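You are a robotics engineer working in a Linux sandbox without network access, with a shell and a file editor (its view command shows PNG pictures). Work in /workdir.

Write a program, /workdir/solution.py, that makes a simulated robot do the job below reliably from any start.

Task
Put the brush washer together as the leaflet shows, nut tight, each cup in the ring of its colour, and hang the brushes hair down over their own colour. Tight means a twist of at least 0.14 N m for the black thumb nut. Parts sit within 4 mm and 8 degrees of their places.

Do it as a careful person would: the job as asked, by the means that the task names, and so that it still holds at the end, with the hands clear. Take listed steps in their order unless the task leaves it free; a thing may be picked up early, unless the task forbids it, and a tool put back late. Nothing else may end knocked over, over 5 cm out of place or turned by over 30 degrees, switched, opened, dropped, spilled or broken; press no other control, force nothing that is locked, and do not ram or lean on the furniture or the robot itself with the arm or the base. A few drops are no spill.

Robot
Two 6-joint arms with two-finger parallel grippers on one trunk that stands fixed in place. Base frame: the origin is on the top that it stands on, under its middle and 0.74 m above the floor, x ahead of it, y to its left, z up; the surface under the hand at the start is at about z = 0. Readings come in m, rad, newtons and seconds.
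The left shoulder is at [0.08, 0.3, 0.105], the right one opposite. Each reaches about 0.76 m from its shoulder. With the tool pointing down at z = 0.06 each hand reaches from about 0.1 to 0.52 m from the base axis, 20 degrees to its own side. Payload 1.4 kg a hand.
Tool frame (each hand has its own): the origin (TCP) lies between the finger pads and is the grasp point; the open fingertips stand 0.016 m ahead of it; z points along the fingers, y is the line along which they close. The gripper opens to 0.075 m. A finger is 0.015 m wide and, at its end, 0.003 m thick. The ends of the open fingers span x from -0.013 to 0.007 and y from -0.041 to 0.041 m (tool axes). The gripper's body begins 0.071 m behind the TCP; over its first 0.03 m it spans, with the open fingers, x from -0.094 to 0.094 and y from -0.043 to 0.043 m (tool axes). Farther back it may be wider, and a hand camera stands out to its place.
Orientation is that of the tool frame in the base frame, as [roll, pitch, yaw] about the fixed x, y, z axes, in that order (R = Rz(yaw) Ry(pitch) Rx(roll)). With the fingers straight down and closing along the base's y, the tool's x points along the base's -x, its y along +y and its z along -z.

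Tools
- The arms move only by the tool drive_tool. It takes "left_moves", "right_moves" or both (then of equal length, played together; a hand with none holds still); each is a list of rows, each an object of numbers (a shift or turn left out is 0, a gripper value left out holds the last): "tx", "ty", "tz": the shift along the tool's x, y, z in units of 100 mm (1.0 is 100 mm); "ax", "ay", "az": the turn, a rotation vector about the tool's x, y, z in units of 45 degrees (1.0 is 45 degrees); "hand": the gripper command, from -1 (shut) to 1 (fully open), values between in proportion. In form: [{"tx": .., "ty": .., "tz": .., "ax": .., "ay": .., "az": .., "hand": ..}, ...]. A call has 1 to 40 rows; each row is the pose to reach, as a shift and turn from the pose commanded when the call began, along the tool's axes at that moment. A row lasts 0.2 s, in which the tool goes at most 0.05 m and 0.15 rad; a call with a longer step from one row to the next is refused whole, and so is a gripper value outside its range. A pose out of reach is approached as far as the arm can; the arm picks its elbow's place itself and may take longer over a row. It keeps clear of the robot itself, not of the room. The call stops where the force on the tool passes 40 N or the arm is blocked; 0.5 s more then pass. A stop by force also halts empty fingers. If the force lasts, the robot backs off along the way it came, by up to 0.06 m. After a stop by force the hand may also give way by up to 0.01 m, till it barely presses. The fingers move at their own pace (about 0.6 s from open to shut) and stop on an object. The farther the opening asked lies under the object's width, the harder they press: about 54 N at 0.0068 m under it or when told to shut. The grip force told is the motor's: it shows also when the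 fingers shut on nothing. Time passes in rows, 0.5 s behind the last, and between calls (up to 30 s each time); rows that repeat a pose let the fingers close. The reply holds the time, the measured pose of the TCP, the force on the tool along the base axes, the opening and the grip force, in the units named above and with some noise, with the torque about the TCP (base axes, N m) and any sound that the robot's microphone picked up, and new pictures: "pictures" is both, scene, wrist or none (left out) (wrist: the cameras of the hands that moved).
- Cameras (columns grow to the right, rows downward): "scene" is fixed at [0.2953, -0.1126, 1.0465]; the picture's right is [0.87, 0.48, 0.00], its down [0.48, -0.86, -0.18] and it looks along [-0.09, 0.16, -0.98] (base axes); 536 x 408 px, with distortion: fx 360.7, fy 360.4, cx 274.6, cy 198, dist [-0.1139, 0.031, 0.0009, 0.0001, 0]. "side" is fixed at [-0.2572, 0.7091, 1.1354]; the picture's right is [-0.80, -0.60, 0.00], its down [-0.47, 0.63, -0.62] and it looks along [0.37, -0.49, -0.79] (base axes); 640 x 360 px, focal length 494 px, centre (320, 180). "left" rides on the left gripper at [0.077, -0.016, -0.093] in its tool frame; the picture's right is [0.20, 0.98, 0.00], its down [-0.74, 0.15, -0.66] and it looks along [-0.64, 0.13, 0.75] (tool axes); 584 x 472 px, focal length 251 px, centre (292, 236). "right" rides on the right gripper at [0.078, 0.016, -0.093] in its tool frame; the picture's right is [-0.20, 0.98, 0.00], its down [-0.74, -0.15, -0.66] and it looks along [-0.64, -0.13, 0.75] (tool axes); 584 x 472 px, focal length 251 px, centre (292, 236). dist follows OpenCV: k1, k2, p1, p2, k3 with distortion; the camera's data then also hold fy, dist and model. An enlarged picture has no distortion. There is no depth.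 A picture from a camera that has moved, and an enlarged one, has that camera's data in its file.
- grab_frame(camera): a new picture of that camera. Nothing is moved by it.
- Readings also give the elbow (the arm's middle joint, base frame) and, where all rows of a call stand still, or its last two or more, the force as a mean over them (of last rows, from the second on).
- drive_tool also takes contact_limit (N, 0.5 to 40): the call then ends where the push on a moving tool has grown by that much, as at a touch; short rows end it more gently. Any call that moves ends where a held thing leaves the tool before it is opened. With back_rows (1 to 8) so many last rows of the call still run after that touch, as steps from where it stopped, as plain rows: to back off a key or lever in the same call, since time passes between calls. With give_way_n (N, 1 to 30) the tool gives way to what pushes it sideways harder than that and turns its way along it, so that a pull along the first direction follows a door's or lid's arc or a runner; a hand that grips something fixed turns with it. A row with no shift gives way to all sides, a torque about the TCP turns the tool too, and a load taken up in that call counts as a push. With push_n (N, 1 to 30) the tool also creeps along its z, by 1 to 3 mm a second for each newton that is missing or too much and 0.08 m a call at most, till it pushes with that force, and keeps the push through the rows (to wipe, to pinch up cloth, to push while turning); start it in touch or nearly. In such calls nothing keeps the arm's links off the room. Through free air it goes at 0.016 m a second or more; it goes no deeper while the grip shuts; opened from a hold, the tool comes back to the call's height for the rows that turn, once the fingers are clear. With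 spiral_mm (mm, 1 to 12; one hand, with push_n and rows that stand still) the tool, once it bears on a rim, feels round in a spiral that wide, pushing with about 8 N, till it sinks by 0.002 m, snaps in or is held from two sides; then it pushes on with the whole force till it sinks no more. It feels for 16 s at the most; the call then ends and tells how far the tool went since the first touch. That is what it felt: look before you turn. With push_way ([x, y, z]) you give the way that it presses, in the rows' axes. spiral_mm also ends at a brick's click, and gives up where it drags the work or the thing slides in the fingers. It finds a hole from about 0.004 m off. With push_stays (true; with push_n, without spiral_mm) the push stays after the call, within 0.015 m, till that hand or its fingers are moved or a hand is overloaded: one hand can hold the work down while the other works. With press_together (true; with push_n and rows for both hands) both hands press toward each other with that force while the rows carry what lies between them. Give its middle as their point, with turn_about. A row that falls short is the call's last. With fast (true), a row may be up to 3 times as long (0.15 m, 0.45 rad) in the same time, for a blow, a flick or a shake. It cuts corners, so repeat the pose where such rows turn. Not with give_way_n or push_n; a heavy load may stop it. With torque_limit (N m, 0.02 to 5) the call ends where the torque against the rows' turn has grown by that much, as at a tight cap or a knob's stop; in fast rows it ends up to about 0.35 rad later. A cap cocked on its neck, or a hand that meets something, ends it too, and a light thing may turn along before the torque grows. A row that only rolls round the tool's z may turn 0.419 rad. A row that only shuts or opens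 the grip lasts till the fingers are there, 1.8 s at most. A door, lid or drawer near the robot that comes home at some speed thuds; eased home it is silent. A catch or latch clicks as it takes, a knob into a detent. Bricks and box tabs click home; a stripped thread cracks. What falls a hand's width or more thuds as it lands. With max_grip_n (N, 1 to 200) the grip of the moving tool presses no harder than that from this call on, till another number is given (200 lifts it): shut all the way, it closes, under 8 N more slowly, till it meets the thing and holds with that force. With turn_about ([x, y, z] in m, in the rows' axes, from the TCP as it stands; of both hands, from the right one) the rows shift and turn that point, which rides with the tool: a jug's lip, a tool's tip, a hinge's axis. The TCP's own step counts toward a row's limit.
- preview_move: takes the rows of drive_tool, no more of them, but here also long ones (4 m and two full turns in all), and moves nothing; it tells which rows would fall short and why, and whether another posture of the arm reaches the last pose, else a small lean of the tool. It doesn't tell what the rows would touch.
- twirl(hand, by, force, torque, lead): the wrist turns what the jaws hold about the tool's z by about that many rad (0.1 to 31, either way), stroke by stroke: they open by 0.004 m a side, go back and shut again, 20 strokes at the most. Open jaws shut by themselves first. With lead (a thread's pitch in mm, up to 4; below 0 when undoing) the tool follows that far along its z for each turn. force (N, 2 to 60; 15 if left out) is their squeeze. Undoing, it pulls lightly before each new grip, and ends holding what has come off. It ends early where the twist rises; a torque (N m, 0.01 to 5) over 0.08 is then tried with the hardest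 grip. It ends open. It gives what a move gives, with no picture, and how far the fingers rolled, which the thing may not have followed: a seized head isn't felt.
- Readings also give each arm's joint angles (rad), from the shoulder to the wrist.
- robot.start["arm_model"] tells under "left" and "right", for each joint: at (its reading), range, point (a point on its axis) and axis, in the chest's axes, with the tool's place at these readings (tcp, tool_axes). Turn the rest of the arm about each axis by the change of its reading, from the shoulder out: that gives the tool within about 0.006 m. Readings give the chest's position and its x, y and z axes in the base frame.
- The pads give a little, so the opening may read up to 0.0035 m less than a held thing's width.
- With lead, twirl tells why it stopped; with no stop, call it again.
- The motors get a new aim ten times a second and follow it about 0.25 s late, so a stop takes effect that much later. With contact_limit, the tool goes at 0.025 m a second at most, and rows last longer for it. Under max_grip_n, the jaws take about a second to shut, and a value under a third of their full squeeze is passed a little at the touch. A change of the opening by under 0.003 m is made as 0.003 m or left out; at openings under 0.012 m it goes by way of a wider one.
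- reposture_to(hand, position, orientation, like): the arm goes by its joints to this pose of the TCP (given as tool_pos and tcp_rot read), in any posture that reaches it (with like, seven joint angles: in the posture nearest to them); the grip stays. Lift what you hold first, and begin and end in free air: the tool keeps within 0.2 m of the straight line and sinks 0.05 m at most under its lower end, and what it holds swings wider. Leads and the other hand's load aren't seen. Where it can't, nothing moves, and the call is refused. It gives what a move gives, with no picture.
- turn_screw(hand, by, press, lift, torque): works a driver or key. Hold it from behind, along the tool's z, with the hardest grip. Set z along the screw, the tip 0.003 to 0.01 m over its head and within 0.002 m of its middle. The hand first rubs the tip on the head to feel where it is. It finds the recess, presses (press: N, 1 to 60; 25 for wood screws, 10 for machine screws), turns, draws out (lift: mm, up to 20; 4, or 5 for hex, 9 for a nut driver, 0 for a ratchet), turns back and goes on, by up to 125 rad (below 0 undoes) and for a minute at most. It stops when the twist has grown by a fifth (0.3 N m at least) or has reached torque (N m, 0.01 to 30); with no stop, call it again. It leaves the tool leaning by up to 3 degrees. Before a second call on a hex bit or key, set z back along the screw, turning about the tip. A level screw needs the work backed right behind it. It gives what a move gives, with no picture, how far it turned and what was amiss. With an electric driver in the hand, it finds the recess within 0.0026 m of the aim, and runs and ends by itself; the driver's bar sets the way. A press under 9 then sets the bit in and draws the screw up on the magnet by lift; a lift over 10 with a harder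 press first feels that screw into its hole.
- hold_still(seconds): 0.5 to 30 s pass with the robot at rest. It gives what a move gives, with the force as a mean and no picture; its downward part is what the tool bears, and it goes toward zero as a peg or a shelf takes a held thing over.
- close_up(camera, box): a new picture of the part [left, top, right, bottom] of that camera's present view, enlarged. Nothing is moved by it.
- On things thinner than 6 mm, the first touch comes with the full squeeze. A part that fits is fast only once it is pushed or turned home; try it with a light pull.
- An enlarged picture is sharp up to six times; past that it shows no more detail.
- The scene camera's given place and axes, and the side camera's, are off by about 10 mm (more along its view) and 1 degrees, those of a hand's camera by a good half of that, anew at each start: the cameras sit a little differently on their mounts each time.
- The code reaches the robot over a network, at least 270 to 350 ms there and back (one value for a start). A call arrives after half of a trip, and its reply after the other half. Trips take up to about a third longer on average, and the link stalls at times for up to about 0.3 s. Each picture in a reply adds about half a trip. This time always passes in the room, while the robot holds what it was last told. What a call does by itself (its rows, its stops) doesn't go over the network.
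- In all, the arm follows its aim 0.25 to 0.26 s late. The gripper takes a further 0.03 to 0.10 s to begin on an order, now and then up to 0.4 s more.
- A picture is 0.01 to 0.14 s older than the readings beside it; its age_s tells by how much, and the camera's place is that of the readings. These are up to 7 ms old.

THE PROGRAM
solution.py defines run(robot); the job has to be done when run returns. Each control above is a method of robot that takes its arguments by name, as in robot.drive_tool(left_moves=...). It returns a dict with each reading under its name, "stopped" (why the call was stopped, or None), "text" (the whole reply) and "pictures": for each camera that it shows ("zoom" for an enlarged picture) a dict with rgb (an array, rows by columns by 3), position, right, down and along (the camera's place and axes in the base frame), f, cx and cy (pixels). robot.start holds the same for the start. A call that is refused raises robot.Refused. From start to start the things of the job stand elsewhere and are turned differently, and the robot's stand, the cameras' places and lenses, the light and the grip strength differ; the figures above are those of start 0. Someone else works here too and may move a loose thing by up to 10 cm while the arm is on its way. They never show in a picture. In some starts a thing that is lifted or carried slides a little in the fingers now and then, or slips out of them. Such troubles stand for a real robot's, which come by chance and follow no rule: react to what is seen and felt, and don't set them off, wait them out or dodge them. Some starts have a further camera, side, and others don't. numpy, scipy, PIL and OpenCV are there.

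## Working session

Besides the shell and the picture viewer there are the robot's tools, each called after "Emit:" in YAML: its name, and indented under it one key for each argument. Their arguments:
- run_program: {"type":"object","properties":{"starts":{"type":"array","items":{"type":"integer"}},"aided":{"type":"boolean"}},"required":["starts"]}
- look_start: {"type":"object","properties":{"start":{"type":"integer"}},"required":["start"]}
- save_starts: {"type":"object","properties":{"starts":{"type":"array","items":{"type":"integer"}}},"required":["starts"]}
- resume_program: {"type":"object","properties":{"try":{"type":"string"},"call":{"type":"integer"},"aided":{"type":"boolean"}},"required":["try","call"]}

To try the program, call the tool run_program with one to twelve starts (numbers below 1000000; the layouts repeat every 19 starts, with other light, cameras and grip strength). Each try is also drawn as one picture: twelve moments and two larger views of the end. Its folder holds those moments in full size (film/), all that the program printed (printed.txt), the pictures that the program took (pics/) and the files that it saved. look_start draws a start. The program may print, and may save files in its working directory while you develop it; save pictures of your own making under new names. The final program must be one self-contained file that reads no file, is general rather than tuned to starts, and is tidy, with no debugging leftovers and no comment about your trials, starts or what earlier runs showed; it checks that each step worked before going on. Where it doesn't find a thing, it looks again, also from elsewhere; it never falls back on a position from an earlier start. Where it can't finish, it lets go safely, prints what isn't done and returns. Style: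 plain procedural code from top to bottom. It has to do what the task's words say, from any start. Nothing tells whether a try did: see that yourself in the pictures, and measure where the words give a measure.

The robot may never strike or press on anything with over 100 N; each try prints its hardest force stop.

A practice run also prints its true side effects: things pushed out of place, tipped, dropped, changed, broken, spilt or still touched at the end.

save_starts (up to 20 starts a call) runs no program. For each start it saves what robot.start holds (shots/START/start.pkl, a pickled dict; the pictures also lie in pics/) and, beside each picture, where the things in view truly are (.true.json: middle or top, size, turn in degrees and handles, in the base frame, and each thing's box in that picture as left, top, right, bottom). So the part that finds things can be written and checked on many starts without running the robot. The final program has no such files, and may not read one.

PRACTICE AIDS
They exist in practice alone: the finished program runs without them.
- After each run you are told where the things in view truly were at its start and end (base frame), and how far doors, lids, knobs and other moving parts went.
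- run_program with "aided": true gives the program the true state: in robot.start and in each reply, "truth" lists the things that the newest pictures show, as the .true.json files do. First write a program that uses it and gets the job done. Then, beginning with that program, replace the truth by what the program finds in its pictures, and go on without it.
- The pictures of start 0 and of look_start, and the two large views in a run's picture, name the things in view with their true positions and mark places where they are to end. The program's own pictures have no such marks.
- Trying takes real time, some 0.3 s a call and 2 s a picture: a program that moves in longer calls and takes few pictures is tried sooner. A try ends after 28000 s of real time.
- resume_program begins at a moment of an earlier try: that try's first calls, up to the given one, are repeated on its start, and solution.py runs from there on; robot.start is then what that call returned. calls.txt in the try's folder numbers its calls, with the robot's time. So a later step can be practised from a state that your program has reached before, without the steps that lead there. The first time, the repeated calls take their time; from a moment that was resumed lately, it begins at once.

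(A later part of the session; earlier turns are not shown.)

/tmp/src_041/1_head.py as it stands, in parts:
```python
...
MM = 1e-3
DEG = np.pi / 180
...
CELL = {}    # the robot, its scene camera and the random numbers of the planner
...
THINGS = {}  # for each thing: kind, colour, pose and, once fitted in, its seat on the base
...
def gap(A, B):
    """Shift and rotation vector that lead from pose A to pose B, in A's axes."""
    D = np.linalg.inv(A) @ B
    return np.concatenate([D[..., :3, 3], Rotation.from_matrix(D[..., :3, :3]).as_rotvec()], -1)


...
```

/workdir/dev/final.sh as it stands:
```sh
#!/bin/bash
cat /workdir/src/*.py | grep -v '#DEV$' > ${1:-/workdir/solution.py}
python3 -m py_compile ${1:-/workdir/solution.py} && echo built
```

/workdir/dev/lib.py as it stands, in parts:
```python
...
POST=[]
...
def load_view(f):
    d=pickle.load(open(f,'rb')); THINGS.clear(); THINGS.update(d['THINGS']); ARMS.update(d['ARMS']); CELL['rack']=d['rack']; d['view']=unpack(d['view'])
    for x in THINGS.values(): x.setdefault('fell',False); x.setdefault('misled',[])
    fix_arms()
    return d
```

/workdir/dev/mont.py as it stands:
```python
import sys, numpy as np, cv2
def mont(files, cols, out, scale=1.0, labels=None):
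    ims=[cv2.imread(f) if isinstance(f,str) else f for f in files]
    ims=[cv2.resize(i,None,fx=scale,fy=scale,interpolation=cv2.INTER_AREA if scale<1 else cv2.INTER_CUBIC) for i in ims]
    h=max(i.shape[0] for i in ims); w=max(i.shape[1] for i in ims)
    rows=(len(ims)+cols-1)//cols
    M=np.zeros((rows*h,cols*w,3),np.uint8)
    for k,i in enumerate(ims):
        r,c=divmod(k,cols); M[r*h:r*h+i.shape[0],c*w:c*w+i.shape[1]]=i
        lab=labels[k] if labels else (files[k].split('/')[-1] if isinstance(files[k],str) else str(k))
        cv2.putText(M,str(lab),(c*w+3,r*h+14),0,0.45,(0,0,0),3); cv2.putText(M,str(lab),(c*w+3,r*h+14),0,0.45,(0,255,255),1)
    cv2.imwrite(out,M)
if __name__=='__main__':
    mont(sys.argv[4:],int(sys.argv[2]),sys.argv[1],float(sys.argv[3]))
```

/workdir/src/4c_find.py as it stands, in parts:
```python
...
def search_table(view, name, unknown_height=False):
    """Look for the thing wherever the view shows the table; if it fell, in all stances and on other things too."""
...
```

```bash
cd /workdir/dev; export OMP_NUM_THREADS=1; cat > y4.py <<'EOF'
import lib
from lib import *
fs=sorted(glob.glob('/workdir/runs/03[4-9]_*/s00*_survey.pkl')+glob.glob('/workdir/runs/041_*/s00*_survey.pkl'))
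t0=time.time()
for f in fs[int(sys.argv[1])::2][:40]:
    d=load_view(f); P=THINGS['base']['pose']
    for t in THINGS.values(): t['pose']=None
    CELL['rack']=[]; POST.clear()
    s=search_table(d['view'],'base',unknown_height=True)
    print(f[14:],POST[-1:],None if s is None or P is None else gap(s,P)/([MM]*3+[DEG]*3),round(time.time()-t0),flush=True)
EOF
(timeout 250 python3 y4.py 0 > /tmp/y4a.txt 2>&1 &) ; timeout 250 python3 y4.py 1 > /tmp/y4b.txt 2>&1; sleep 3; cat /tmp/y4a.txt /tmp/y4b.txt | cut -c1-140
```

```text
039_start134/s0013_survey.pkl [array([[ 1.47, -0.73, -0.74]])] [ 0.02 -0.02  0.01 -0.08 -0.13 -0.02] 4
039_start145/s0013_survey.pkl [array([[ 1.27, -0.66, -0.62]])] [ 0.06  0.03 -0.1  -0.04 -0.16 -0.03] 7
039_start147/s0013_survey.pkl [array([[ 1.34, -0.67, -0.67]])] [ 0.13  0.07 -0.39  0.01 -0.12 -0.01] 10
039_start149/s0013_survey.pkl [array([[ 1.4 , -0.68, -0.71]])] [-0.05 -0.06  0.17 -0.07  0.02 -0.01] 13
039_start151/s0013_survey.pkl [array([[ 1.21, -0.58, -0.62]])] [ 0.04  0.01 -0.1   0.06 -0.06  0.  ] 16
039_start154/s0013_survey.pkl [array([[ 1.42, -0.71, -0.71]])] [ 0.11  0.05 -0.25 -0.11 -0.26 -0.05] 19
039_start155/s0041_survey.pkl [array([[ 1.31, -0.65, -0.65]])] [ 3.2  13.15 -0.3   0.14 -0.04 -1.08] 23
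041_start167/s0013_survey.pkl [array([[ 1.31, -0.66, -0.65]])] [ 0.11  0.12 -0.38  0.16 -0.05  0.02] 27
041_start169/s0013_survey.pkl [array([[ 1.41, -0.65, -0.75]])] [ 0.1   0.03 -0.25 -0.04 -0.15 -0.02] 30
041_start171/s0013_survey.pkl [array([[ 0.8 , -0.47, -0.33]])] [-0.02 -0.    0.05  0.07  0.03  0.01] 33
041_start173/s0013_survey.pkl [array([[ 0.71, -0.37, -0.34]])] [ 0.02 -0.02  0.06 -0.03 -0.07 -0.01] 36
041_start175/s0013_survey.pkl [array([[ 1.07, -0.58, -0.49]])] [-0.02 -0.04  0.12 -0.14 -0.01 -0.01] 39
041_start184/s0013_survey.pkl [array([[ 0.36, -0.18, -0.17]])] [ 0.01 -0.    0.04  0.01 -0.04 -0.01] 42
039_start135/s0013_survey.pkl [array([[ 1.4 , -0.69, -0.71]])] [ 0.07  0.08 -0.24  0.1  -0.02  0.01] 2
039_start146/s0013_survey.pkl [array([[ 1.24, -0.63, -0.61]])] [-0.06  0.01  0.16  0.16  0.11  0.02] 6
039_start148/s0013_survey.pkl [array([[ 1.16, -0.56, -0.6 ]])] [ 0.17  0.06 -0.44 -0.05 -0.28 -0.03] 10
039_start150/s0013_survey.pkl [array([[ 0.72, -0.37, -0.35]])] [ 0.    0.    0.03  0.04 -0.04  0.  ] 13
039_start152/s0013_survey.pkl [array([[ 1.3 , -0.64, -0.66]])] [ 0.27  0.29 -0.85  0.24 -0.21  0.01] 16
039_start155/s0013_survey.pkl [array([[ 1.34, -0.66, -0.68]])] [ 0.06  0.08 -0.21  0.14 -0.04  0.01] 19
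041_start166/s0013_survey.pkl [array([[ 1.54, -0.72, -0.81]])] [ 0.4   0.22 -0.94 -0.05 -0.28 -0.04] 22
041_start168/s0013_survey.pkl [array([[ 0.55, -0.29, -0.25]])] [ 0.    0.01  0.    0.04 -0.02 -0.  ] 26
041_start170/s0013_survey.pkl [array([[ 1.4 , -0.7 , -0.69]])] [-0.1   0.03  0.15  0.28  0.15  0.07] 30
041_start172/s0013_survey.pkl [array([[ 1.28, -0.66, -0.62]])] [ 0.15  0.11 -0.43  0.1  -0.18 -0.  ] 35
041_start174/s0013_survey.pkl [array([[ 1.3 , -0.64, -0.66]])] [-0.01 -0.03  0.06 -0.08 -0.03 -0.01] 38
041_start176/s0013_survey.pkl [array([[ 1.15, -0.57, -0.58]])] [ 0.07  0.04 -0.25  0.03 -0.12 -0.01] 42
```

```bash
cd /workdir; cp -r src /tmp/src_042; dev/final.sh; cp solution.py /tmp/solution_clean_042.py; grep -c "" solution.py; grep -n "DEV\|dev_" solution.py; awk 'length>120' solution.py | wc -l; python3 -m pyflakes solution.py 2>&1 | head
```

```text
built
2259
0
python3.13: No module named pyflakes
```

Emit:
run_program:
  starts: [184,177,178,179,180,181,182,183,185,186,187,188]

```text
start 184: the program ran to its end; ended at 1726 s after 664 calls; force stops 0; side effects: none; picture: runs/042_start184/film.png
truly, at the start (base frame, m): brush washer base middle [0.283, 0.056, 0.018], turned -86.0 degrees; blue rinsing cup middle [0.099, 0.026, 0.023], turned -92.0 degrees; rinsing grid middle [0.067, -0.106, 0.027], turned -157.0 degrees; blue ringed brush middle [0.229, 0.269, 0.022], turned -79.0 degrees; blue ringed brush middle [0.211, 0.361, 0.022], turned -79.0 degrees; red rinsing cup middle [0.403, -0.107, 0.023], turned 17.0 degrees; rinsing grid middle [0.222, -0.16, 0.027], turned 41.0 degrees; red ringed brush middle [0.241, 0.209, 0.022], turned -79.0 degrees; red ringed brush middle [0.217, 0.33, 0.022], turned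 -79.0 degrees; yellow rinsing cup middle [0.341, -0.237, 0.023], turned -180.0 degrees; rinsing grid middle [0.403, -0.328, 0.027], turned -102.0 degrees; yellow ringed brush middle [0.235, 0.239, 0.022], turned -79.0 degrees; yellow ringed brush middle [0.223, 0.3, 0.022], turned -79.0 degrees; hexagonal post middle [0.415, 0.023, 0.008], turned 86.0 degrees; three-armed hanger middle [0.44, 0.291, 0.01], turned 172.0 degrees; black thumb nut middle [0.202, -0.074, 0.008], turned 98.0 degrees
truly, at the end (base frame, m): brush washer base middle [0.283, 0.056, 0.018], turned -86.0 degrees; blue rinsing cup middle [0.336, 0.058, 0.035], turned 138.0 degrees; rinsing grid middle [0.26, 0.009, 0.043], turned 178.0 degrees; blue ringed brush middle [0.338, 0.047, 0.128], turned 19.0 degrees; blue ringed brush middle [0.334, 0.077, 0.128], turned -51.0 degrees; red rinsing cup middle [0.254, 0.099, 0.035], turned -158.0 degrees; rinsing grid middle [0.253, 0.098, 0.043], turned -15.0 degrees; red ringed brush middle [0.241, 0.207, 0.022], turned -79.0 degrees; red ringed brush middle [0.303, -0.105, 0.009], turned -90.0 degrees; yellow rinsing cup middle [0.259, 0.009, 0.035], turned 125.0 degrees; rinsing grid middle [0.336, 0.058, 0.043], turned 38.0 degrees; yellow ringed brush middle [0.235, 0.238, 0.022], turned -79.0 degrees; yellow ringed brush middle [0.223, 0.299, 0.022], turned -79.0 degrees; hexagonal post middle [0.284, 0.056, 0.075], turned -28.0 degrees; three-armed hanger middle [0.282, 0.06, 0.116], turned 37.0 degrees; black thumb nut middle [0.285, 0.056, 0.134], turned 30.0 degrees
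Trying to fit in the first red brush: the washer is not where it was.
Trying to fit in the first red brush: the washer is not where it was.
Trying to fit in the first red brush: the washer is not where it was.
Trying to fit in the first red brush: the washer is not where it was.
Trying to fit in the first red brush: the washer is not where it was.
Trying to fit in the first red brush: the washer is not where it was.
Trying to fit in the first red brush: the washer is not where it was.
Trying to fit in the first red brush: the washer is not where it was.
Trying to fit in the first red brush: the washer is not where it was.
Trying to fit in the first red brush: the washer is not where it was.
Trying to fit in the first red brush: the washer is not where it was.
Trying to fit in the first red brush: the washer is not where it was.
Trying to fit in the first red brush: the washer is not where it was.
Trying to fit in the first red brush: the washer is not where it was.
Trying to fit in the first red brush: the washer is not where it was.
Not done: fit in the first red brush, fit in the second red brush, fit in the first yellow brush, fit in the second yellow brush

start 177: the program ran to its end; ended at 1480 s after 710 calls; force stops 0; side effects: none; picture: runs/042_start177/film.png
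truly, at the start (base frame, m): brush washer base middle [0.337, 0.105, 0.018], turned -85.0 degrees; blue rinsing cup middle [0.322, -0.047, 0.023], turned -116.0 degrees; rinsing grid middle [0.105, 0.032, 0.027], turned -34.0 degrees; blue ringed brush middle [0.298, 0.318, 0.022], turned -94.0 degrees; blue ringed brush middle [0.304, 0.411, 0.022], turned -94.0 degrees; red rinsing cup middle [0.458, -0.11, 0.023], turned 139.0 degrees; rinsing grid middle [0.304, -0.16, 0.027], turned 120.0 degrees; red ringed brush middle [0.294, 0.256, 0.022], turned -94.0 degrees; red ringed brush middle [0.302, 0.38, 0.022], turned -94.0 degrees; yellow rinsing cup middle [0.189, 0.075, 0.023], turned 82.0 degrees; rinsing grid middle [0.184, -0.063, 0.027], turned -26.0 degrees; yellow ringed brush middle [0.296, 0.287, 0.022], turned -94.0 degrees; yellow ringed brush middle [0.3, 0.349, 0.022], turned -94.0 degrees; hexagonal post middle [0.469, 0.121, 0.008], turned 92.0 degrees; three-armed hanger middle [0.571, 0.338, 0.01], turned -51.0 degrees; black thumb nut middle [0.392, -0.037, 0.008], turned 67.0 degrees
truly, at the end (base frame, m): brush washer base middle [0.358, 0.082, 0.018], turned -86.0 degrees; blue rinsing cup middle [0.41, 0.087, 0.035], turned -95.0 degrees; rinsing grid middle [0.409, 0.086, 0.043], turned -30.0 degrees; blue ringed brush middle [0.41, 0.101, 0.129], turned 4.0 degrees; blue ringed brush middle [0.411, 0.072, 0.129], turned 2.0 degrees; red rinsing cup middle [0.329, 0.124, 0.035], turned -125.0 degrees; rinsing grid middle [0.33, 0.124, 0.043], turned 170.0 degrees; red ringed brush middle [0.341, 0.133, 0.129], turned 3.0 degrees; red ringed brush middle [0.316, 0.116, 0.129], turned 96.0 degrees; yellow rinsing cup middle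 [0.336, 0.036, 0.035], turned -154.0 degrees; rinsing grid middle [0.338, 0.036, 0.043], turned 39.0 degrees; yellow ringed brush middle [0.323, 0.042, 0.129], turned 103.0 degrees; yellow ringed brush middle [0.35, 0.029, 0.129], turned 89.0 degrees; hexagonal post middle [0.358, 0.082, 0.075], turned 35.0 degrees; three-armed hanger middle [0.363, 0.083, 0.116], turned -85.0 degrees; black thumb nut middle [0.358, 0.082, 0.134], turned 29.0 degrees
Trying to calibrate the left arm: the views of the base do not agree.
All done.

start 178: the program ran to its end; ended at 1411 s after 632 calls; force stops 0; side effects: none; picture: runs/042_start178/film.png
truly, at the start (base frame, m): brush washer base middle [0.326, 0.193, 0.018], turned -87.0 degrees; blue rinsing cup middle [0.176, 0.102, 0.023], turned 146.0 degrees; rinsing grid middle [0.267, -0.066, 0.027], turned 8.0 degrees; blue ringed brush middle [0.212, 0.407, 0.022], turned -76.0 degrees; blue ringed brush middle [0.19, 0.497, 0.022], turned -76.0 degrees; red rinsing cup middle [0.355, 0.047, 0.023], turned 70.0 degrees; rinsing grid middle [0.369, -0.07, 0.027], turned 97.0 degrees; red ringed brush middle [0.227, 0.347, 0.022], turned -76.0 degrees; red ringed brush middle [0.198, 0.467, 0.022], turned -76.0 degrees; yellow rinsing cup middle [0.179, 0.0, 0.023], turned 94.0 degrees; rinsing grid middle [0.473, -0.061, 0.027], turned -87.0 degrees; yellow ringed brush middle [0.22, 0.377, 0.022], turned -76.0 degrees; yellow ringed brush middle [0.205, 0.437, 0.022], turned -76.0 degrees; hexagonal post middle [0.479, 0.222, 0.008], turned 112.0 degrees; three-armed hanger middle [0.6, 0.482, 0.01], turned -35.0 degrees; black thumb nut middle [0.467, 0.045, 0.008], turned -11.0 degrees
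truly, at the end (base frame, m): brush washer base middle [0.326, 0.193, 0.018], turned -87.0 degrees; blue rinsing cup middle [0.378, 0.196, 0.035], turned 15.0 degrees; rinsing grid middle [0.301, 0.147, 0.043], turned 73.0 degrees; blue ringed brush middle [0.378, 0.178, 0.129], turned -29.0 degrees; blue ringed brush middle [0.377, 0.208, 0.129], turned 31.0 degrees; red rinsing cup middle [0.297, 0.237, 0.035], turned 29.0 degrees; rinsing grid middle [0.298, 0.237, 0.043], turned 56.0 degrees; red ringed brush middle [0.312, 0.246, 0.129], turned 152.0 degrees; red ringed brush middle [0.286, 0.231, 0.129], turned 31.0 degrees; yellow rinsing cup middle [0.301, 0.147, 0.035], turned -21.0 degrees; rinsing grid middle [0.379, 0.197, 0.043], turned -128.0 degrees; yellow ringed brush middle [0.313, 0.14, 0.129], turned 79.0 degrees; yellow ringed brush middle [0.288, 0.155, 0.129], turned 110.0 degrees; hexagonal post middle [0.326, 0.193, 0.075], turned -87.0 degrees; three-armed hanger middle [0.33, 0.193, 0.116], turned -90.0 degrees; black thumb nut middle [0.326, 0.193, 0.134], turned -4.0 degrees
All done.

start 179: the program ran to its end; ended at 1407 s after 660 calls; force stops 0; side effects: none; picture: runs/042_start179/film.png
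truly, at the start (base frame, m): brush washer base middle [0.325, 0.05, 0.018], turned -90.0 degrees; blue rinsing cup middle [0.096, 0.042, 0.023], turned -110.0 degrees; rinsing grid middle [0.176, -0.123, 0.027], turned -83.0 degrees; blue ringed brush middle [0.265, 0.267, 0.022], turned -99.0 degrees; blue ringed brush middle [0.28, 0.359, 0.022], turned -99.0 degrees; red rinsing cup middle [0.419, -0.163, 0.023], turned 177.0 degrees; rinsing grid middle [0.463, -0.066, 0.027], turned -154.0 degrees; red ringed brush middle [0.255, 0.206, 0.022], turned -99.0 degrees; red ringed brush middle [0.275, 0.328, 0.022], turned -99.0 degrees; yellow rinsing cup middle [0.326, -0.217, 0.023], turned 58.0 degrees; rinsing grid middle [0.461, -0.25, 0.027], turned 85.0 degrees; yellow ringed brush middle [0.26, 0.236, 0.022], turned -99.0 degrees; yellow ringed brush middle [0.27, 0.298, 0.022], turned -99.0 degrees; hexagonal post middle [0.49, 0.136, 0.008], turned 107.0 degrees; three-armed hanger middle [0.579, 0.31, 0.01], turned -97.0 degrees; black thumb nut middle [0.184, -0.011, 0.008], turned 109.0 degrees
truly, at the end (base frame, m): brush washer base middle [0.325, 0.05, 0.018], turned -90.0 degrees; blue rinsing cup middle [0.377, 0.051, 0.035], turned 71.0 degrees; rinsing grid middle [0.378, 0.051, 0.043], turned -113.0 degrees; blue ringed brush middle [0.376, 0.066, 0.129], turned -1.0 degrees; blue ringed brush middle [0.377, 0.036, 0.129], turned 2.0 degrees; red rinsing cup middle [0.298, 0.095, 0.035], turned 71.0 degrees; rinsing grid middle [0.298, 0.096, 0.043], turned -124.0 degrees; red ringed brush middle [0.312, 0.102, 0.129], turned 1.0 degrees; red ringed brush middle [0.285, 0.087, 0.129], turned 92.0 degrees; yellow rinsing cup middle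 [0.298, 0.005, 0.035], turned 115.0 degrees; rinsing grid middle [0.298, 0.004, 0.043], turned 105.0 degrees; yellow ringed brush middle [0.313, -0.003, 0.129], turned 115.0 degrees; yellow ringed brush middle [0.286, 0.012, 0.129], turned 99.0 degrees; hexagonal post middle [0.325, 0.05, 0.075], turned 30.0 degrees; three-armed hanger middle [0.33, 0.05, 0.116], turned -89.0 degrees; black thumb nut middle [0.325, 0.05, 0.134], turned 16.0 degrees
Trying to fit in the yellow cup: the yellow cup has slipped out of the fingers.
Trying to fit in the grid for the yellow cup: the grid for the yellow cup is not where it was.
Trying to fit in the grid for the yellow cup: the grid for the yellow cup has slipped out of the fingers.
Trying to fit in the grid for the yellow cup: the grid for the yellow cup is not where it was.
All done.

start 180: the program ran to its end; ended at 1315 s after 622 calls; force stops 0; side effects: none; picture: runs/042_start180/film.png
truly, at the start (base frame, m): brush washer base middle [0.299, 0.055, 0.018], turned -94.0 degrees; blue rinsing cup middle [0.167, -0.201, 0.023], turned 113.0 degrees; rinsing grid middle [0.281, -0.157, 0.027], turned 64.0 degrees; blue ringed brush middle [0.353, 0.251, 0.022], turned -89.0 degrees; blue ringed brush middle [0.352, 0.344, 0.022], turned -89.0 degrees; red rinsing cup middle [0.388, -0.176, 0.023], turned -9.0 degrees; rinsing grid middle [0.106, -0.027, 0.027], turned 97.0 degrees; red ringed brush middle [0.354, 0.189, 0.022], turned -89.0 degrees; red ringed brush middle [0.352, 0.313, 0.022], turned -89.0 degrees; yellow rinsing cup middle [0.461, -0.283, 0.023], turned -68.0 degrees; rinsing grid middle [0.364, -0.093, 0.027], turned -3.0 degrees; yellow ringed brush middle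 [0.354, 0.22, 0.022], turned -89.0 degrees; yellow ringed brush middle [0.353, 0.282, 0.022], turned -89.0 degrees; hexagonal post middle [0.455, 0.038, 0.008], turned 96.0 degrees; three-armed hanger middle [0.581, 0.315, 0.01], turned 77.0 degrees; black thumb nut middle [0.453, -0.096, 0.008], turned -153.0 degrees
truly, at the end (base frame, m): brush washer base middle [0.299, 0.055, 0.018], turned -94.0 degrees; blue rinsing cup middle [0.35, 0.052, 0.035], turned 154.0 degrees; rinsing grid middle [0.274, 0.102, 0.043], turned 59.0 degrees; blue ringed brush middle [0.349, 0.037, 0.129], turned 107.0 degrees; blue ringed brush middle [0.351, 0.067, 0.129], turned -4.0 degrees; red rinsing cup middle [0.276, 0.101, 0.035], turned -133.0 degrees; rinsing grid middle [0.269, 0.011, 0.043], turned -72.0 degrees; red ringed brush middle [0.289, 0.108, 0.129], turned -2.0 degrees; red ringed brush middle [0.262, 0.095, 0.129], turned 89.0 degrees; yellow rinsing cup middle [0.27, 0.011, 0.035], turned -117.0 degrees; rinsing grid middle [0.351, 0.053, 0.043], turned 143.0 degrees; yellow ringed brush middle [0.282, 0.003, 0.129], turned 94.0 degrees; yellow ringed brush middle [0.257, 0.02, 0.129], turned 95.0 degrees; hexagonal post middle [0.299, 0.055, 0.075], turned 86.0 degrees; three-armed hanger middle [0.296, 0.059, 0.116], turned 27.0 degrees; black thumb nut middle [0.299, 0.055, 0.134], turned -79.0 degrees
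All done.

start 181: the program ran to its end; ended at 1494 s after 701 calls; force stops 0; side effects: none; picture: runs/042_start181/film.png
truly, at the start (base frame, m): brush washer base middle [0.329, 0.106, 0.018], turned -88.0 degrees; blue rinsing cup middle [0.18, 0.036, 0.023], turned 179.0 degrees; rinsing grid middle [0.256, -0.047, 0.027], turned 156.0 degrees; blue ringed brush middle [0.283, 0.303, 0.022], turned -87.0 degrees; blue ringed brush middle [0.278, 0.396, 0.022], turned -87.0 degrees; red rinsing cup middle [0.434, -0.04, 0.023], turned 101.0 degrees; rinsing grid middle [0.137, -0.232, 0.027], turned -23.0 degrees; red ringed brush middle [0.287, 0.241, 0.022], turned -87.0 degrees; red ringed brush middle [0.28, 0.365, 0.022], turned -87.0 degrees; yellow rinsing cup middle [0.071, 0.084, 0.023], turned 63.0 degrees; rinsing grid middle [0.341, -0.088, 0.027], turned 53.0 degrees; yellow ringed brush middle [0.285, 0.272, 0.022], turned -87.0 degrees; yellow ringed brush middle [0.281, 0.334, 0.022], turned -87.0 degrees; hexagonal post middle [0.495, 0.159, 0.008], turned 88.0 degrees; three-armed hanger middle [0.51, 0.356, 0.01], turned -163.0 degrees; black thumb nut middle [0.161, 0.182, 0.008], turned 94.0 degrees
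truly, at the end (base frame, m): brush washer base middle [0.329, 0.106, 0.018], turned -88.0 degrees; blue rinsing cup middle [0.382, 0.107, 0.035], turned 16.0 degrees; rinsing grid middle [0.301, 0.151, 0.043], turned -156.0 degrees; blue ringed brush middle [0.38, 0.122, 0.129], turned 3.0 degrees; blue ringed brush middle [0.381, 0.092, 0.129], turned 4.0 degrees; red rinsing cup middle [0.302, 0.151, 0.035], turned 103.0 degrees; rinsing grid middle [0.303, 0.061, 0.043], turned 159.0 degrees; red ringed brush middle [0.289, 0.143, 0.129], turned 104.0 degrees; red ringed brush middle [0.315, 0.158, 0.129], turned 12.0 degrees; yellow rinsing cup middle [0.304, 0.061, 0.035], turned 125.0 degrees; rinsing grid middle [0.381, 0.108, 0.043], turned -6.0 degrees; yellow ringed brush middle [0.291, 0.068, 0.129], turned 101.0 degrees; yellow ringed brush middle [0.318, 0.052, 0.129], turned 113.0 degrees; hexagonal post middle [0.329, 0.106, 0.075], turned 32.0 degrees; three-armed hanger middle [0.327, 0.102, 0.116], turned 152.0 degrees; black thumb nut middle [0.329, 0.106, 0.134], turned 154.0 degrees
Trying to fit in the grid for the yellow cup: the right arm was stopped on its way: the arm fell short.
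Trying to fit in the nut: the nut does not go into its seat.
All done.

start 182: the program ran to its end; ended at 1975 s after 911 calls; force stops 0; side effects: none; picture: runs/042_start182/film.png
truly, at the start (base frame, m): brush washer base middle [0.253, 0.104, 0.018], turned -88.0 degrees; blue rinsing cup middle [0.307, -0.053, 0.023], turned 82.0 degrees; rinsing grid middle [0.387, -0.095, 0.027], turned 109.0 degrees; blue ringed brush middle [0.267, 0.304, 0.022], turned -77.0 degrees; blue ringed brush middle [0.245, 0.395, 0.022], turned -77.0 degrees; red rinsing cup middle [0.343, -0.183, 0.023], turned 81.0 degrees; rinsing grid middle [0.416, -0.003, 0.027], turned 13.0 degrees; red ringed brush middle [0.281, 0.244, 0.022], turned -77.0 degrees; red ringed brush middle [0.252, 0.365, 0.022], turned -77.0 degrees; yellow rinsing cup middle [0.124, -0.1, 0.023], turned -177.0 degrees; rinsing grid middle [0.472, -0.195, 0.027], turned -150.0 degrees; yellow ringed brush middle [0.274, 0.274, 0.022], turned -77.0 degrees; yellow ringed brush middle [0.259, 0.334, 0.022], turned -77.0 degrees; hexagonal post middle [0.467, 0.139, 0.008], turned 115.0 degrees; three-armed hanger middle [0.559, 0.394, 0.01], turned -119.0 degrees; black thumb nut middle [0.461, -0.084, 0.008], turned -4.0 degrees
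truly, at the end (base frame, m): brush washer base middle [0.253, 0.104, 0.018], turned -88.0 degrees; blue rinsing cup middle [0.304, 0.107, 0.035], turned 100.0 degrees; rinsing grid middle [0.229, 0.059, 0.043], turned 126.0 degrees; blue ringed brush middle [0.306, 0.09, 0.129], turned 0.0 degrees; blue ringed brush middle [0.304, 0.121, 0.129], turned 6.0 degrees; red rinsing cup middle [0.225, 0.147, 0.035], turned 53.0 degrees; rinsing grid middle [0.224, 0.147, 0.043], turned 19.0 degrees; red ringed brush middle [0.238, 0.156, 0.129], turned 5.0 degrees; red ringed brush middle [0.213, 0.14, 0.129], turned -26.0 degrees; yellow rinsing cup middle [0.229, 0.058, 0.035], turned -145.0 degrees; rinsing grid middle [0.304, 0.106, 0.043], turned -85.0 degrees; yellow ringed brush middle [0.241, 0.051, 0.129], turned 95.0 degrees; yellow ringed brush middle [0.215, 0.066, 0.129], turned 83.0 degrees; hexagonal post middle [0.253, 0.104, 0.075], turned 33.0 degrees; three-armed hanger middle [0.251, 0.1, 0.116], turned 152.0 degrees; black thumb nut middle [0.253, 0.104, 0.134], turned 69.0 degrees
Trying to fit in the yellow cup: the yellow cup has slipped out of the fingers.
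Trying to fit in the grid for the red cup: the grid for the red cup is not where it was.
Trying to fit in the nut: the nut does not go into its seat.
Trying to fit in the first red brush: the first red brush is not in its seat.
Trying to fit in the first red brush: the first red brush is nowhere to be seen.
Trying to fit in the first red brush: the first red brush is not where it was.
Trying to fit in the second red brush: the fingers met something on their way down to the second red brush.
Trying to fit in the second red brush: the fingers met something on their way down to the second red brush.
Trying to fit in the second yellow brush: the fingers met something on their way down to the second yellow brush.
Trying to fit in the second yellow brush: the fingers met something on their way down to the second yellow brush.
Trying to fit in the second yellow brush: the fingers met something on their way down to the second yellow brush.
All done.

start 183: the program ran to its end; ended at 1399 s after 647 calls; force stops 0; side effects: none; picture: runs/042_start183/film.png
truly, at the start (base frame, m): brush washer base middle [0.325, 0.1, 0.018], turned -90.0 degrees; blue rinsing cup middle [0.376, -0.043, 0.023], turned -3.0 degrees; rinsing grid middle [0.289, -0.156, 0.027], turned -90.0 degrees; blue ringed brush middle [0.305, 0.286, 0.022], turned -95.0 degrees; blue ringed brush middle [0.313, 0.378, 0.022], turned -95.0 degrees; red rinsing cup middle [0.398, -0.124, 0.023], turned -163.0 degrees; rinsing grid middle [0.152, 0.055, 0.027], turned 79.0 degrees; red ringed brush middle [0.3, 0.224, 0.022], turned -95.0 degrees; red ringed brush middle [0.311, 0.348, 0.022], turned -95.0 degrees; yellow rinsing cup middle [0.092, -0.1, 0.023], turned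 -148.0 degrees; rinsing grid middle [0.489, -0.151, 0.027], turned -161.0 degrees; yellow ringed brush middle [0.303, 0.255, 0.022], turned -95.0 degrees; yellow ringed brush middle [0.308, 0.317, 0.022], turned -95.0 degrees; hexagonal post middle [0.489, 0.044, 0.008], turned 80.0 degrees; three-armed hanger middle [0.495, 0.359, 0.01], turned -86.0 degrees; black thumb nut middle [0.163, -0.022, 0.008], turned 125.0 degrees
truly, at the end (base frame, m): brush washer base middle [0.325, 0.1, 0.018], turned -90.0 degrees; blue rinsing cup middle [0.376, 0.1, 0.035], turned -17.0 degrees; rinsing grid middle [0.299, 0.054, 0.043], turned -149.0 degrees; blue ringed brush middle [0.377, 0.085, 0.129], turned 0.0 degrees; blue ringed brush middle [0.377, 0.115, 0.129], turned 2.0 degrees; red rinsing cup middle [0.299, 0.144, 0.035], turned 168.0 degrees; rinsing grid middle [0.3, 0.143, 0.043], turned 64.0 degrees; red ringed brush middle [0.286, 0.137, 0.129], turned 97.0 degrees; red ringed brush middle [0.312, 0.153, 0.129], turned 0.0 degrees; yellow rinsing cup middle [0.299, 0.055, 0.035], turned -103.0 degrees; rinsing grid middle [0.377, 0.099, 0.043], turned -71.0 degrees; yellow ringed brush middle [0.313, 0.048, 0.129], turned 100.0 degrees; yellow ringed brush middle [0.287, 0.062, 0.129], turned 100.0 degrees; hexagonal post middle [0.325, 0.1, 0.075], turned 30.0 degrees; three-armed hanger middle [0.329, 0.1, 0.116], turned -90.0 degrees; black thumb nut middle [0.325, 0.1, 0.134], turned 143.0 degrees
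All done.

start 185: the program ran to its end; ended at 1431 s after 697 calls; force stops 0; side effects: none; picture: runs/042_start185/film.png
truly, at the start (base frame, m): brush washer base middle [0.322, 0.105, 0.018], turned -86.0 degrees; blue rinsing cup middle [0.346, -0.076, 0.023], turned 77.0 degrees; rinsing grid middle [0.249, -0.171, 0.027], turned 22.0 degrees; blue ringed brush middle [0.269, 0.31, 0.022], turned -90.0 degrees; blue ringed brush middle [0.27, 0.403, 0.022], turned -90.0 degrees; red rinsing cup middle [0.47, -0.128, 0.023], turned -83.0 degrees; rinsing grid middle [0.458, -0.266, 0.027], turned -91.0 degrees; red ringed brush middle [0.269, 0.248, 0.022], turned -90.0 degrees; red ringed brush middle [0.27, 0.372, 0.022], turned -90.0 degrees; yellow rinsing cup middle [0.138, 0.023, 0.023], turned -124.0 degrees; rinsing grid middle [0.399, -0.155, 0.027], turned 86.0 degrees; yellow ringed brush middle [0.269, 0.279, 0.022], turned -90.0 degrees; yellow ringed brush middle [0.27, 0.341, 0.022], turned -90.0 degrees; hexagonal post middle [0.486, 0.068, 0.008], turned 100.0 degrees; three-armed hanger middle [0.527, 0.355, 0.01], turned 130.0 degrees; black thumb nut middle [0.242, -0.08, 0.008], turned 77.0 degrees
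truly, at the end (base frame, m): brush washer base middle [0.322, 0.105, 0.018], turned -86.0 degrees; blue rinsing cup middle [0.374, 0.108, 0.035], turned 21.0 degrees; rinsing grid middle [0.291, 0.149, 0.043], turned -50.0 degrees; blue ringed brush middle [0.371, 0.125, 0.129], turned 6.0 degrees; blue ringed brush middle [0.375, 0.095, 0.129], turned 3.0 degrees; red rinsing cup middle [0.292, 0.148, 0.035], turned -80.0 degrees; rinsing grid middle [0.374, 0.109, 0.043], turned 18.0 degrees; red ringed brush middle [0.303, 0.155, 0.129], turned 19.0 degrees; red ringed brush middle [0.279, 0.138, 0.129], turned 102.0 degrees; yellow rinsing cup middle [0.299, 0.058, 0.035], turned -90.0 degrees; rinsing grid middle [0.3, 0.058, 0.043], turned 104.0 degrees; yellow ringed brush middle [0.314, 0.051, 0.129], turned 120.0 degrees; yellow ringed brush middle [0.287, 0.064, 0.129], turned 92.0 degrees; hexagonal post middle [0.322, 0.105, 0.075], turned 94.0 degrees; three-armed hanger middle [0.319, 0.108, 0.116], turned 36.0 degrees; black thumb nut middle [0.322, 0.105, 0.134], turned 83.0 degrees
All done.

start 186: the program ran to its end; ended at 1552 s after 715 calls; force stops 0; side effects: none; picture: runs/042_start186/film.png
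truly, at the start (base frame, m): brush washer base middle [0.32, 0.102, 0.018], turned -90.0 degrees; blue rinsing cup middle [0.472, -0.133, 0.023], turned 0.0 degrees; rinsing grid middle [0.193, -0.166, 0.027], turned 179.0 degrees; blue ringed brush middle [0.384, 0.3, 0.022], turned -96.0 degrees; blue ringed brush middle [0.394, 0.392, 0.022], turned -96.0 degrees; red rinsing cup middle [0.139, 0.105, 0.023], turned 65.0 degrees; rinsing grid middle [0.454, -0.224, 0.027], turned 57.0 degrees; red ringed brush middle [0.378, 0.238, 0.022], turned -96.0 degrees; red ringed brush middle [0.39, 0.361, 0.022], turned -96.0 degrees; yellow rinsing cup middle [0.211, -0.045, 0.023], turned 71.0 degrees; rinsing grid middle [0.341, -0.077, 0.027], turned -171.0 degrees; yellow ringed brush middle [0.381, 0.269, 0.022], turned -96.0 degrees; yellow ringed brush middle [0.387, 0.33, 0.022], turned -96.0 degrees; hexagonal post middle [0.485, 0.051, 0.008], turned 79.0 degrees; three-armed hanger middle [0.577, 0.361, 0.01], turned -78.0 degrees; black thumb nut middle [0.442, -0.062, 0.008], turned 35.0 degrees
truly, at the end (base frame, m): brush washer base middle [0.32, 0.102, 0.018], turned -90.0 degrees; blue rinsing cup middle [0.371, 0.102, 0.035], turned -47.0 degrees; rinsing grid middle [0.37, 0.103, 0.043], turned 120.0 degrees; blue ringed brush middle [0.371, 0.087, 0.129], turned 118.0 degrees; blue ringed brush middle [0.372, 0.117, 0.129], turned -3.0 degrees; red rinsing cup middle [0.294, 0.148, 0.035], turned 3.0 degrees; rinsing grid middle [0.293, 0.058, 0.043], turned 162.0 degrees; red ringed brush middle [0.307, 0.156, 0.129], turned 10.0 degrees; red ringed brush middle [0.281, 0.14, 0.129], turned 106.0 degrees; yellow rinsing cup middle [0.293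, 0.058, 0.035], turned 162.0 degrees; rinsing grid middle [0.293, 0.147, 0.043], turned 175.0 degrees; yellow ringed brush middle [0.28, 0.066, 0.129], turned 101.0 degrees; yellow ringed brush middle [0.305, 0.05, 0.129], turned 115.0 degrees; hexagonal post middle [0.32, 0.102, 0.075], turned 90.0 degrees; three-armed hanger middle [0.324, 0.103, 0.116], turned -91.0 degrees; black thumb nut middle [0.32, 0.102, 0.134], turned 109.0 degrees
Trying to fit in the blue cup: the blue cup is not where it was.
All done.

start 187: the program ran to its end; ended at 1434 s after 658 calls; force stops 0; side effects: none; picture: runs/042_start187/film.png
truly, at the start (base frame, m): brush washer base middle [0.341, 0.089, 0.018], turned -93.0 degrees; blue rinsing cup middle [0.157, -0.049, 0.023], turned 3.0 degrees; rinsing grid middle [0.264, -0.058, 0.027], turned 61.0 degrees; blue ringed brush middle [0.233, 0.307, 0.022], turned -78.0 degrees; blue ringed brush middle [0.214, 0.398, 0.022], turned -78.0 degrees; red rinsing cup middle [0.376, -0.061, 0.023], turned -162.0 degrees; rinsing grid middle [0.249, -0.166, 0.027], turned 133.0 degrees; red ringed brush middle [0.245, 0.247, 0.022], turned -78.0 degrees; red ringed brush middle [0.22, 0.368, 0.022], turned -78.0 degrees; yellow rinsing cup middle [0.156, 0.068, 0.023], turned 104.0 degrees; rinsing grid middle [0.493, 0.031, 0.027], turned -151.0 degrees; yellow ringed brush middle [0.239, 0.277, 0.022], turned -78.0 degrees; yellow ringed brush middle [0.226, 0.338, 0.022], turned -78.0 degrees; hexagonal post middle [0.49, 0.142, 0.008], turned 78.0 degrees; three-armed hanger middle [0.458, 0.383, 0.01], turned -16.0 degrees; black thumb nut middle [0.466, -0.068, 0.008], turned 19.0 degrees
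truly, at the end (base frame, m): brush washer base middle [0.341, 0.089, 0.018], turned -93.0 degrees; blue rinsing cup middle [0.393, 0.085, 0.035], turned -138.0 degrees; rinsing grid middle [0.317, 0.136, 0.043], turned 117.0 degrees; blue ringed brush middle [0.392, 0.069, 0.129], turned 25.0 degrees; blue ringed brush middle [0.394, 0.099, 0.129], turned -34.0 degrees; red rinsing cup middle [0.318, 0.136, 0.035], turned -166.0 degrees; rinsing grid middle [0.394, 0.086, 0.043], turned -171.0 degrees; red ringed brush middle [0.333, 0.142, 0.129], turned -5.0 degrees; red ringed brush middle [0.306, 0.13, 0.129], turned 40.0 degrees; yellow rinsing cup middle [0.312, 0.045, 0.035], turned -79.0 degrees; rinsing grid middle [0.311, 0.045, 0.043], turned -109.0 degrees; yellow ringed brush middle [0.323, 0.038, 0.129], turned 114.0 degrees; yellow ringed brush middle [0.298, 0.056, 0.129], turned 139.0 degrees; hexagonal post middle [0.341, 0.089, 0.075], turned 26.0 degrees; three-armed hanger middle [0.345, 0.089, 0.116], turned -96.0 degrees; black thumb nut middle [0.341, 0.089, 0.134], turned 45.0 degrees
All done.

start 188: the program ran to its end; ended at 1536 s after 711 calls; force stops 0; side effects: none; picture: runs/042_start188/film.png
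truly, at the start (base frame, m): brush washer base middle [0.341, 0.095, 0.018], turned -85.0 degrees; blue rinsing cup middle [0.388, -0.063, 0.023], turned -76.0 degrees; rinsing grid middle [0.163, -0.177, 0.027], turned 151.0 degrees; blue ringed brush middle [0.293, 0.304, 0.022], turned -91.0 degrees; blue ringed brush middle [0.294, 0.397, 0.022], turned -91.0 degrees; red rinsing cup middle [0.479, -0.061, 0.023], turned -65.0 degrees; rinsing grid middle [0.233, -0.087, 0.027], turned -31.0 degrees; red ringed brush middle [0.292, 0.242, 0.022], turned -91.0 degrees; red ringed brush middle [0.293, 0.366, 0.022], turned -91.0 degrees; yellow rinsing cup middle [0.15, 0.002, 0.023], turned 61.0 degrees; rinsing grid middle [0.326, -0.147, 0.027], turned -165.0 degrees; yellow ringed brush middle [0.292, 0.273, 0.022], turned -91.0 degrees; yellow ringed brush middle [0.293, 0.335, 0.022], turned -91.0 degrees; hexagonal post middle [0.471, 0.16, 0.008], turned 86.0 degrees; three-armed hanger middle [0.525, 0.36, 0.01], turned -33.0 degrees; black thumb nut middle [0.486, -0.184, 0.008], turned -162.0 degrees
truly, at the end (base frame, m): brush washer base middle [0.341, 0.095, 0.018], turned -85.0 degrees; blue rinsing cup middle [0.393, 0.099, 0.035], turned -99.0 degrees; rinsing grid middle [0.394, 0.098, 0.043], turned -158.0 degrees; blue ringed brush middle [0.395, 0.085, 0.129], turned 6.0 degrees; blue ringed brush middle [0.391, 0.115, 0.129], turned 6.0 degrees; red rinsing cup middle [0.311, 0.138, 0.035], turned 16.0 degrees; rinsing grid middle [0.311, 0.138, 0.043], turned -10.0 degrees; red ringed brush middle [0.323, 0.146, 0.129], turned 3.0 degrees; red ringed brush middle [0.299, 0.129, 0.129], turned 104.0 degrees; yellow rinsing cup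 middle [0.32, 0.047, 0.035], turned -66.0 degrees; rinsing grid middle [0.32, 0.049, 0.043], turned 155.0 degrees; yellow ringed brush middle [0.307, 0.054, 0.129], turned 104.0 degrees; yellow ringed brush middle [0.333, 0.042, 0.129], turned 105.0 degrees; hexagonal post middle [0.341, 0.095, 0.075], turned 35.0 degrees; three-armed hanger middle [0.346, 0.096, 0.116], turned -84.0 degrees; black thumb nut middle [0.341, 0.095, 0.134], turned -126.0 degrees
All done.
```

```bash
cd /workdir; grep -n "" runs/042_start184/calls.txt | sed -n '470,560p' | cut -c1-150; ls runs/042_start184/pics | grep png | tail -80 | tr '\n' ' '
```

```text
470:470 1005.5 s drive_tool
471:471 1007.7 s drive_tool
472:472 1010.0 s drive_tool
473:473 1010.3 s close_up
474:474 1024.6 s reposture_to
475:475 1034.2 s drive_tool
476:476 1036.8 s drive_tool
477:477 1038.2 s drive_tool
478:478 1039.7 s drive_tool
479:479 1042.1 s drive_tool
480:480 1042.4 s close_up
481:481 1047.2 s reposture_to
482:482 1057.1 s drive_tool
483:483 1059.3 s drive_tool
484:484 1060.4 s reposture_to
485:485 1064.5 s drive_tool
486:486 1064.8 s close_up
487:487 1069.9 s drive_tool
488:488 1071.8 s drive_tool
489:489 1073.6 s drive_tool
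490:490 1075.9 s drive_tool
491:491 1076.2 s close_up
492:492 1077.5 s reposture_to
493:493 1086.6 s drive_tool
494:494 1089.6 s drive_tool
495:495 1090.7 s reposture_to
496:496 1100.4 s drive_tool
497:497 1104.5 s drive_tool
498:498 1104.8 s close_up
499:499 1106.7 s reposture_to
500:500 1116.0 s drive_tool
501:501 1120.1 s drive_tool
502:502 1121.2 s reposture_to
503:503 1130.7 s drive_tool
504:504 1136.0 s drive_tool
505:505 1136.3 s close_up
506:506 1138.2 s reposture_to
507:507 1147.2 s drive_tool
508:508 1151.5 s drive_tool
509:509 1152.6 s reposture_to
510:510 1161.7 s drive_tool
511:511 1165.7 s drive_tool
512:512 1166.0 s close_up
513:513 1176.2 s reposture_to
514:514 1183.6 s drive_tool
515:515 1185.9 s drive_tool
516:516 1187.6 s drive_tool
517:517 1188.8 s drive_tool
518:518 1191.2 s drive_tool
519:519 1191.5 s close_up
520:520 1195.0 s reposture_to
521:521 1196.5 s drive_tool
522:522 1196.8 s close_up
523:523 1201.3 s drive_tool
524:524 1203.2 s drive_tool
525:525 1205.0 s drive_tool
526:526 1207.3 s drive_tool
527:527 1207.6 s close_up
528:528 1208.9 s reposture_to
529:529 1218.0 s drive_tool
530:530 1219.4 s drive_tool
531:531 1220.5 s reposture_to
532:532 1229.9 s drive_tool
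533:533 1234.9 s drive_tool
534:534 1235.3 s close_up
535:535 1237.2 s reposture_to
536:536 1246.8 s drive_tool
537:537 1250.6 s drive_tool
538:538 1251.7 s reposture_to
539:539 1261.5 s drive_tool
540:540 1266.5 s drive_tool
541:541 1266.9 s close_up
542:542 1268.8 s reposture_to
543:543 1278.5 s drive_tool
544:544 1282.3 s drive_tool
545:545 1283.4 s reposture_to
546:546 1292.7 s drive_tool
547:547 1297.0 s drive_tool
548:548 1297.3 s close_up
549:549 1307.7 s reposture_to
550:550 1316.9 s drive_tool
551:551 1319.5 s drive_tool
552:552 1321.8 s drive_tool
553:553 1323.4 s drive_tool
554:554 1324.9 s drive_tool
555:555 1327.2 s drive_tool
556:556 1327.6 s close_up
557:557 1331.0 s reposture_to
558:558 1332.3 s drive_tool
559:559 1332.6 s close_up
560:560 1337.1 s drive_tool
287_zoom.png 288_zoom.png 292_zoom.png 293_zoom.png 299_zoom.png 304_zoom.png 310_zoom.png 313_zoom.png 316_zoom.png 317_zoom.png 319_zoom.png 320_zoom.png 321_zoom.png 323_zoom.png 324_zoom.png 325_zoom.png 332_zoom.png 333_zoom.png 338_zoom.png 344_zoom.png 347_zoom.png 350_zoom.png 351_zoom.png 355_zoom.png 356_zoom.png 357_zoom.png 361_zoom.png 362_zoom.png 368_zoom.png 441_zoom.png 444_zoom.png 449_zoom.png 455_zoom.png 459_zoom.png 461_zoom.png 464_zoom.png 473_zoom.png 474_zoom.png 480_zoom.png 485_zoom.png 490_zoom.png 493_zoom.png 495_zoom.png 498_zoom.png 500_zoom.png 504_zoom.png 513_zoom.png 514_zoom.png 519_zoom.png 524_zoom.png 532_zoom.png 538_zoom.png 543_zoom.png 551_zoom.png 558_zoom.png 566_zoom.png 573_zoom.png 576_zoom.png 581_zoom.png 589_zoom.png 596_zoom.png 604_zoom.png 612_zoom.png 615_zoom.png 620_zoom.png 627_zoom.png 634_zoom.png 642_zoom.png 650_zoom.png 653_zoom.png 658_zoom.png 664_zoom.png 672_zoom.png 679_zoom.png 686_zoom.png 690_zoom.png 697_zoom.png 704_zoom.png 711_zoom.png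 723_zoom.png 
```

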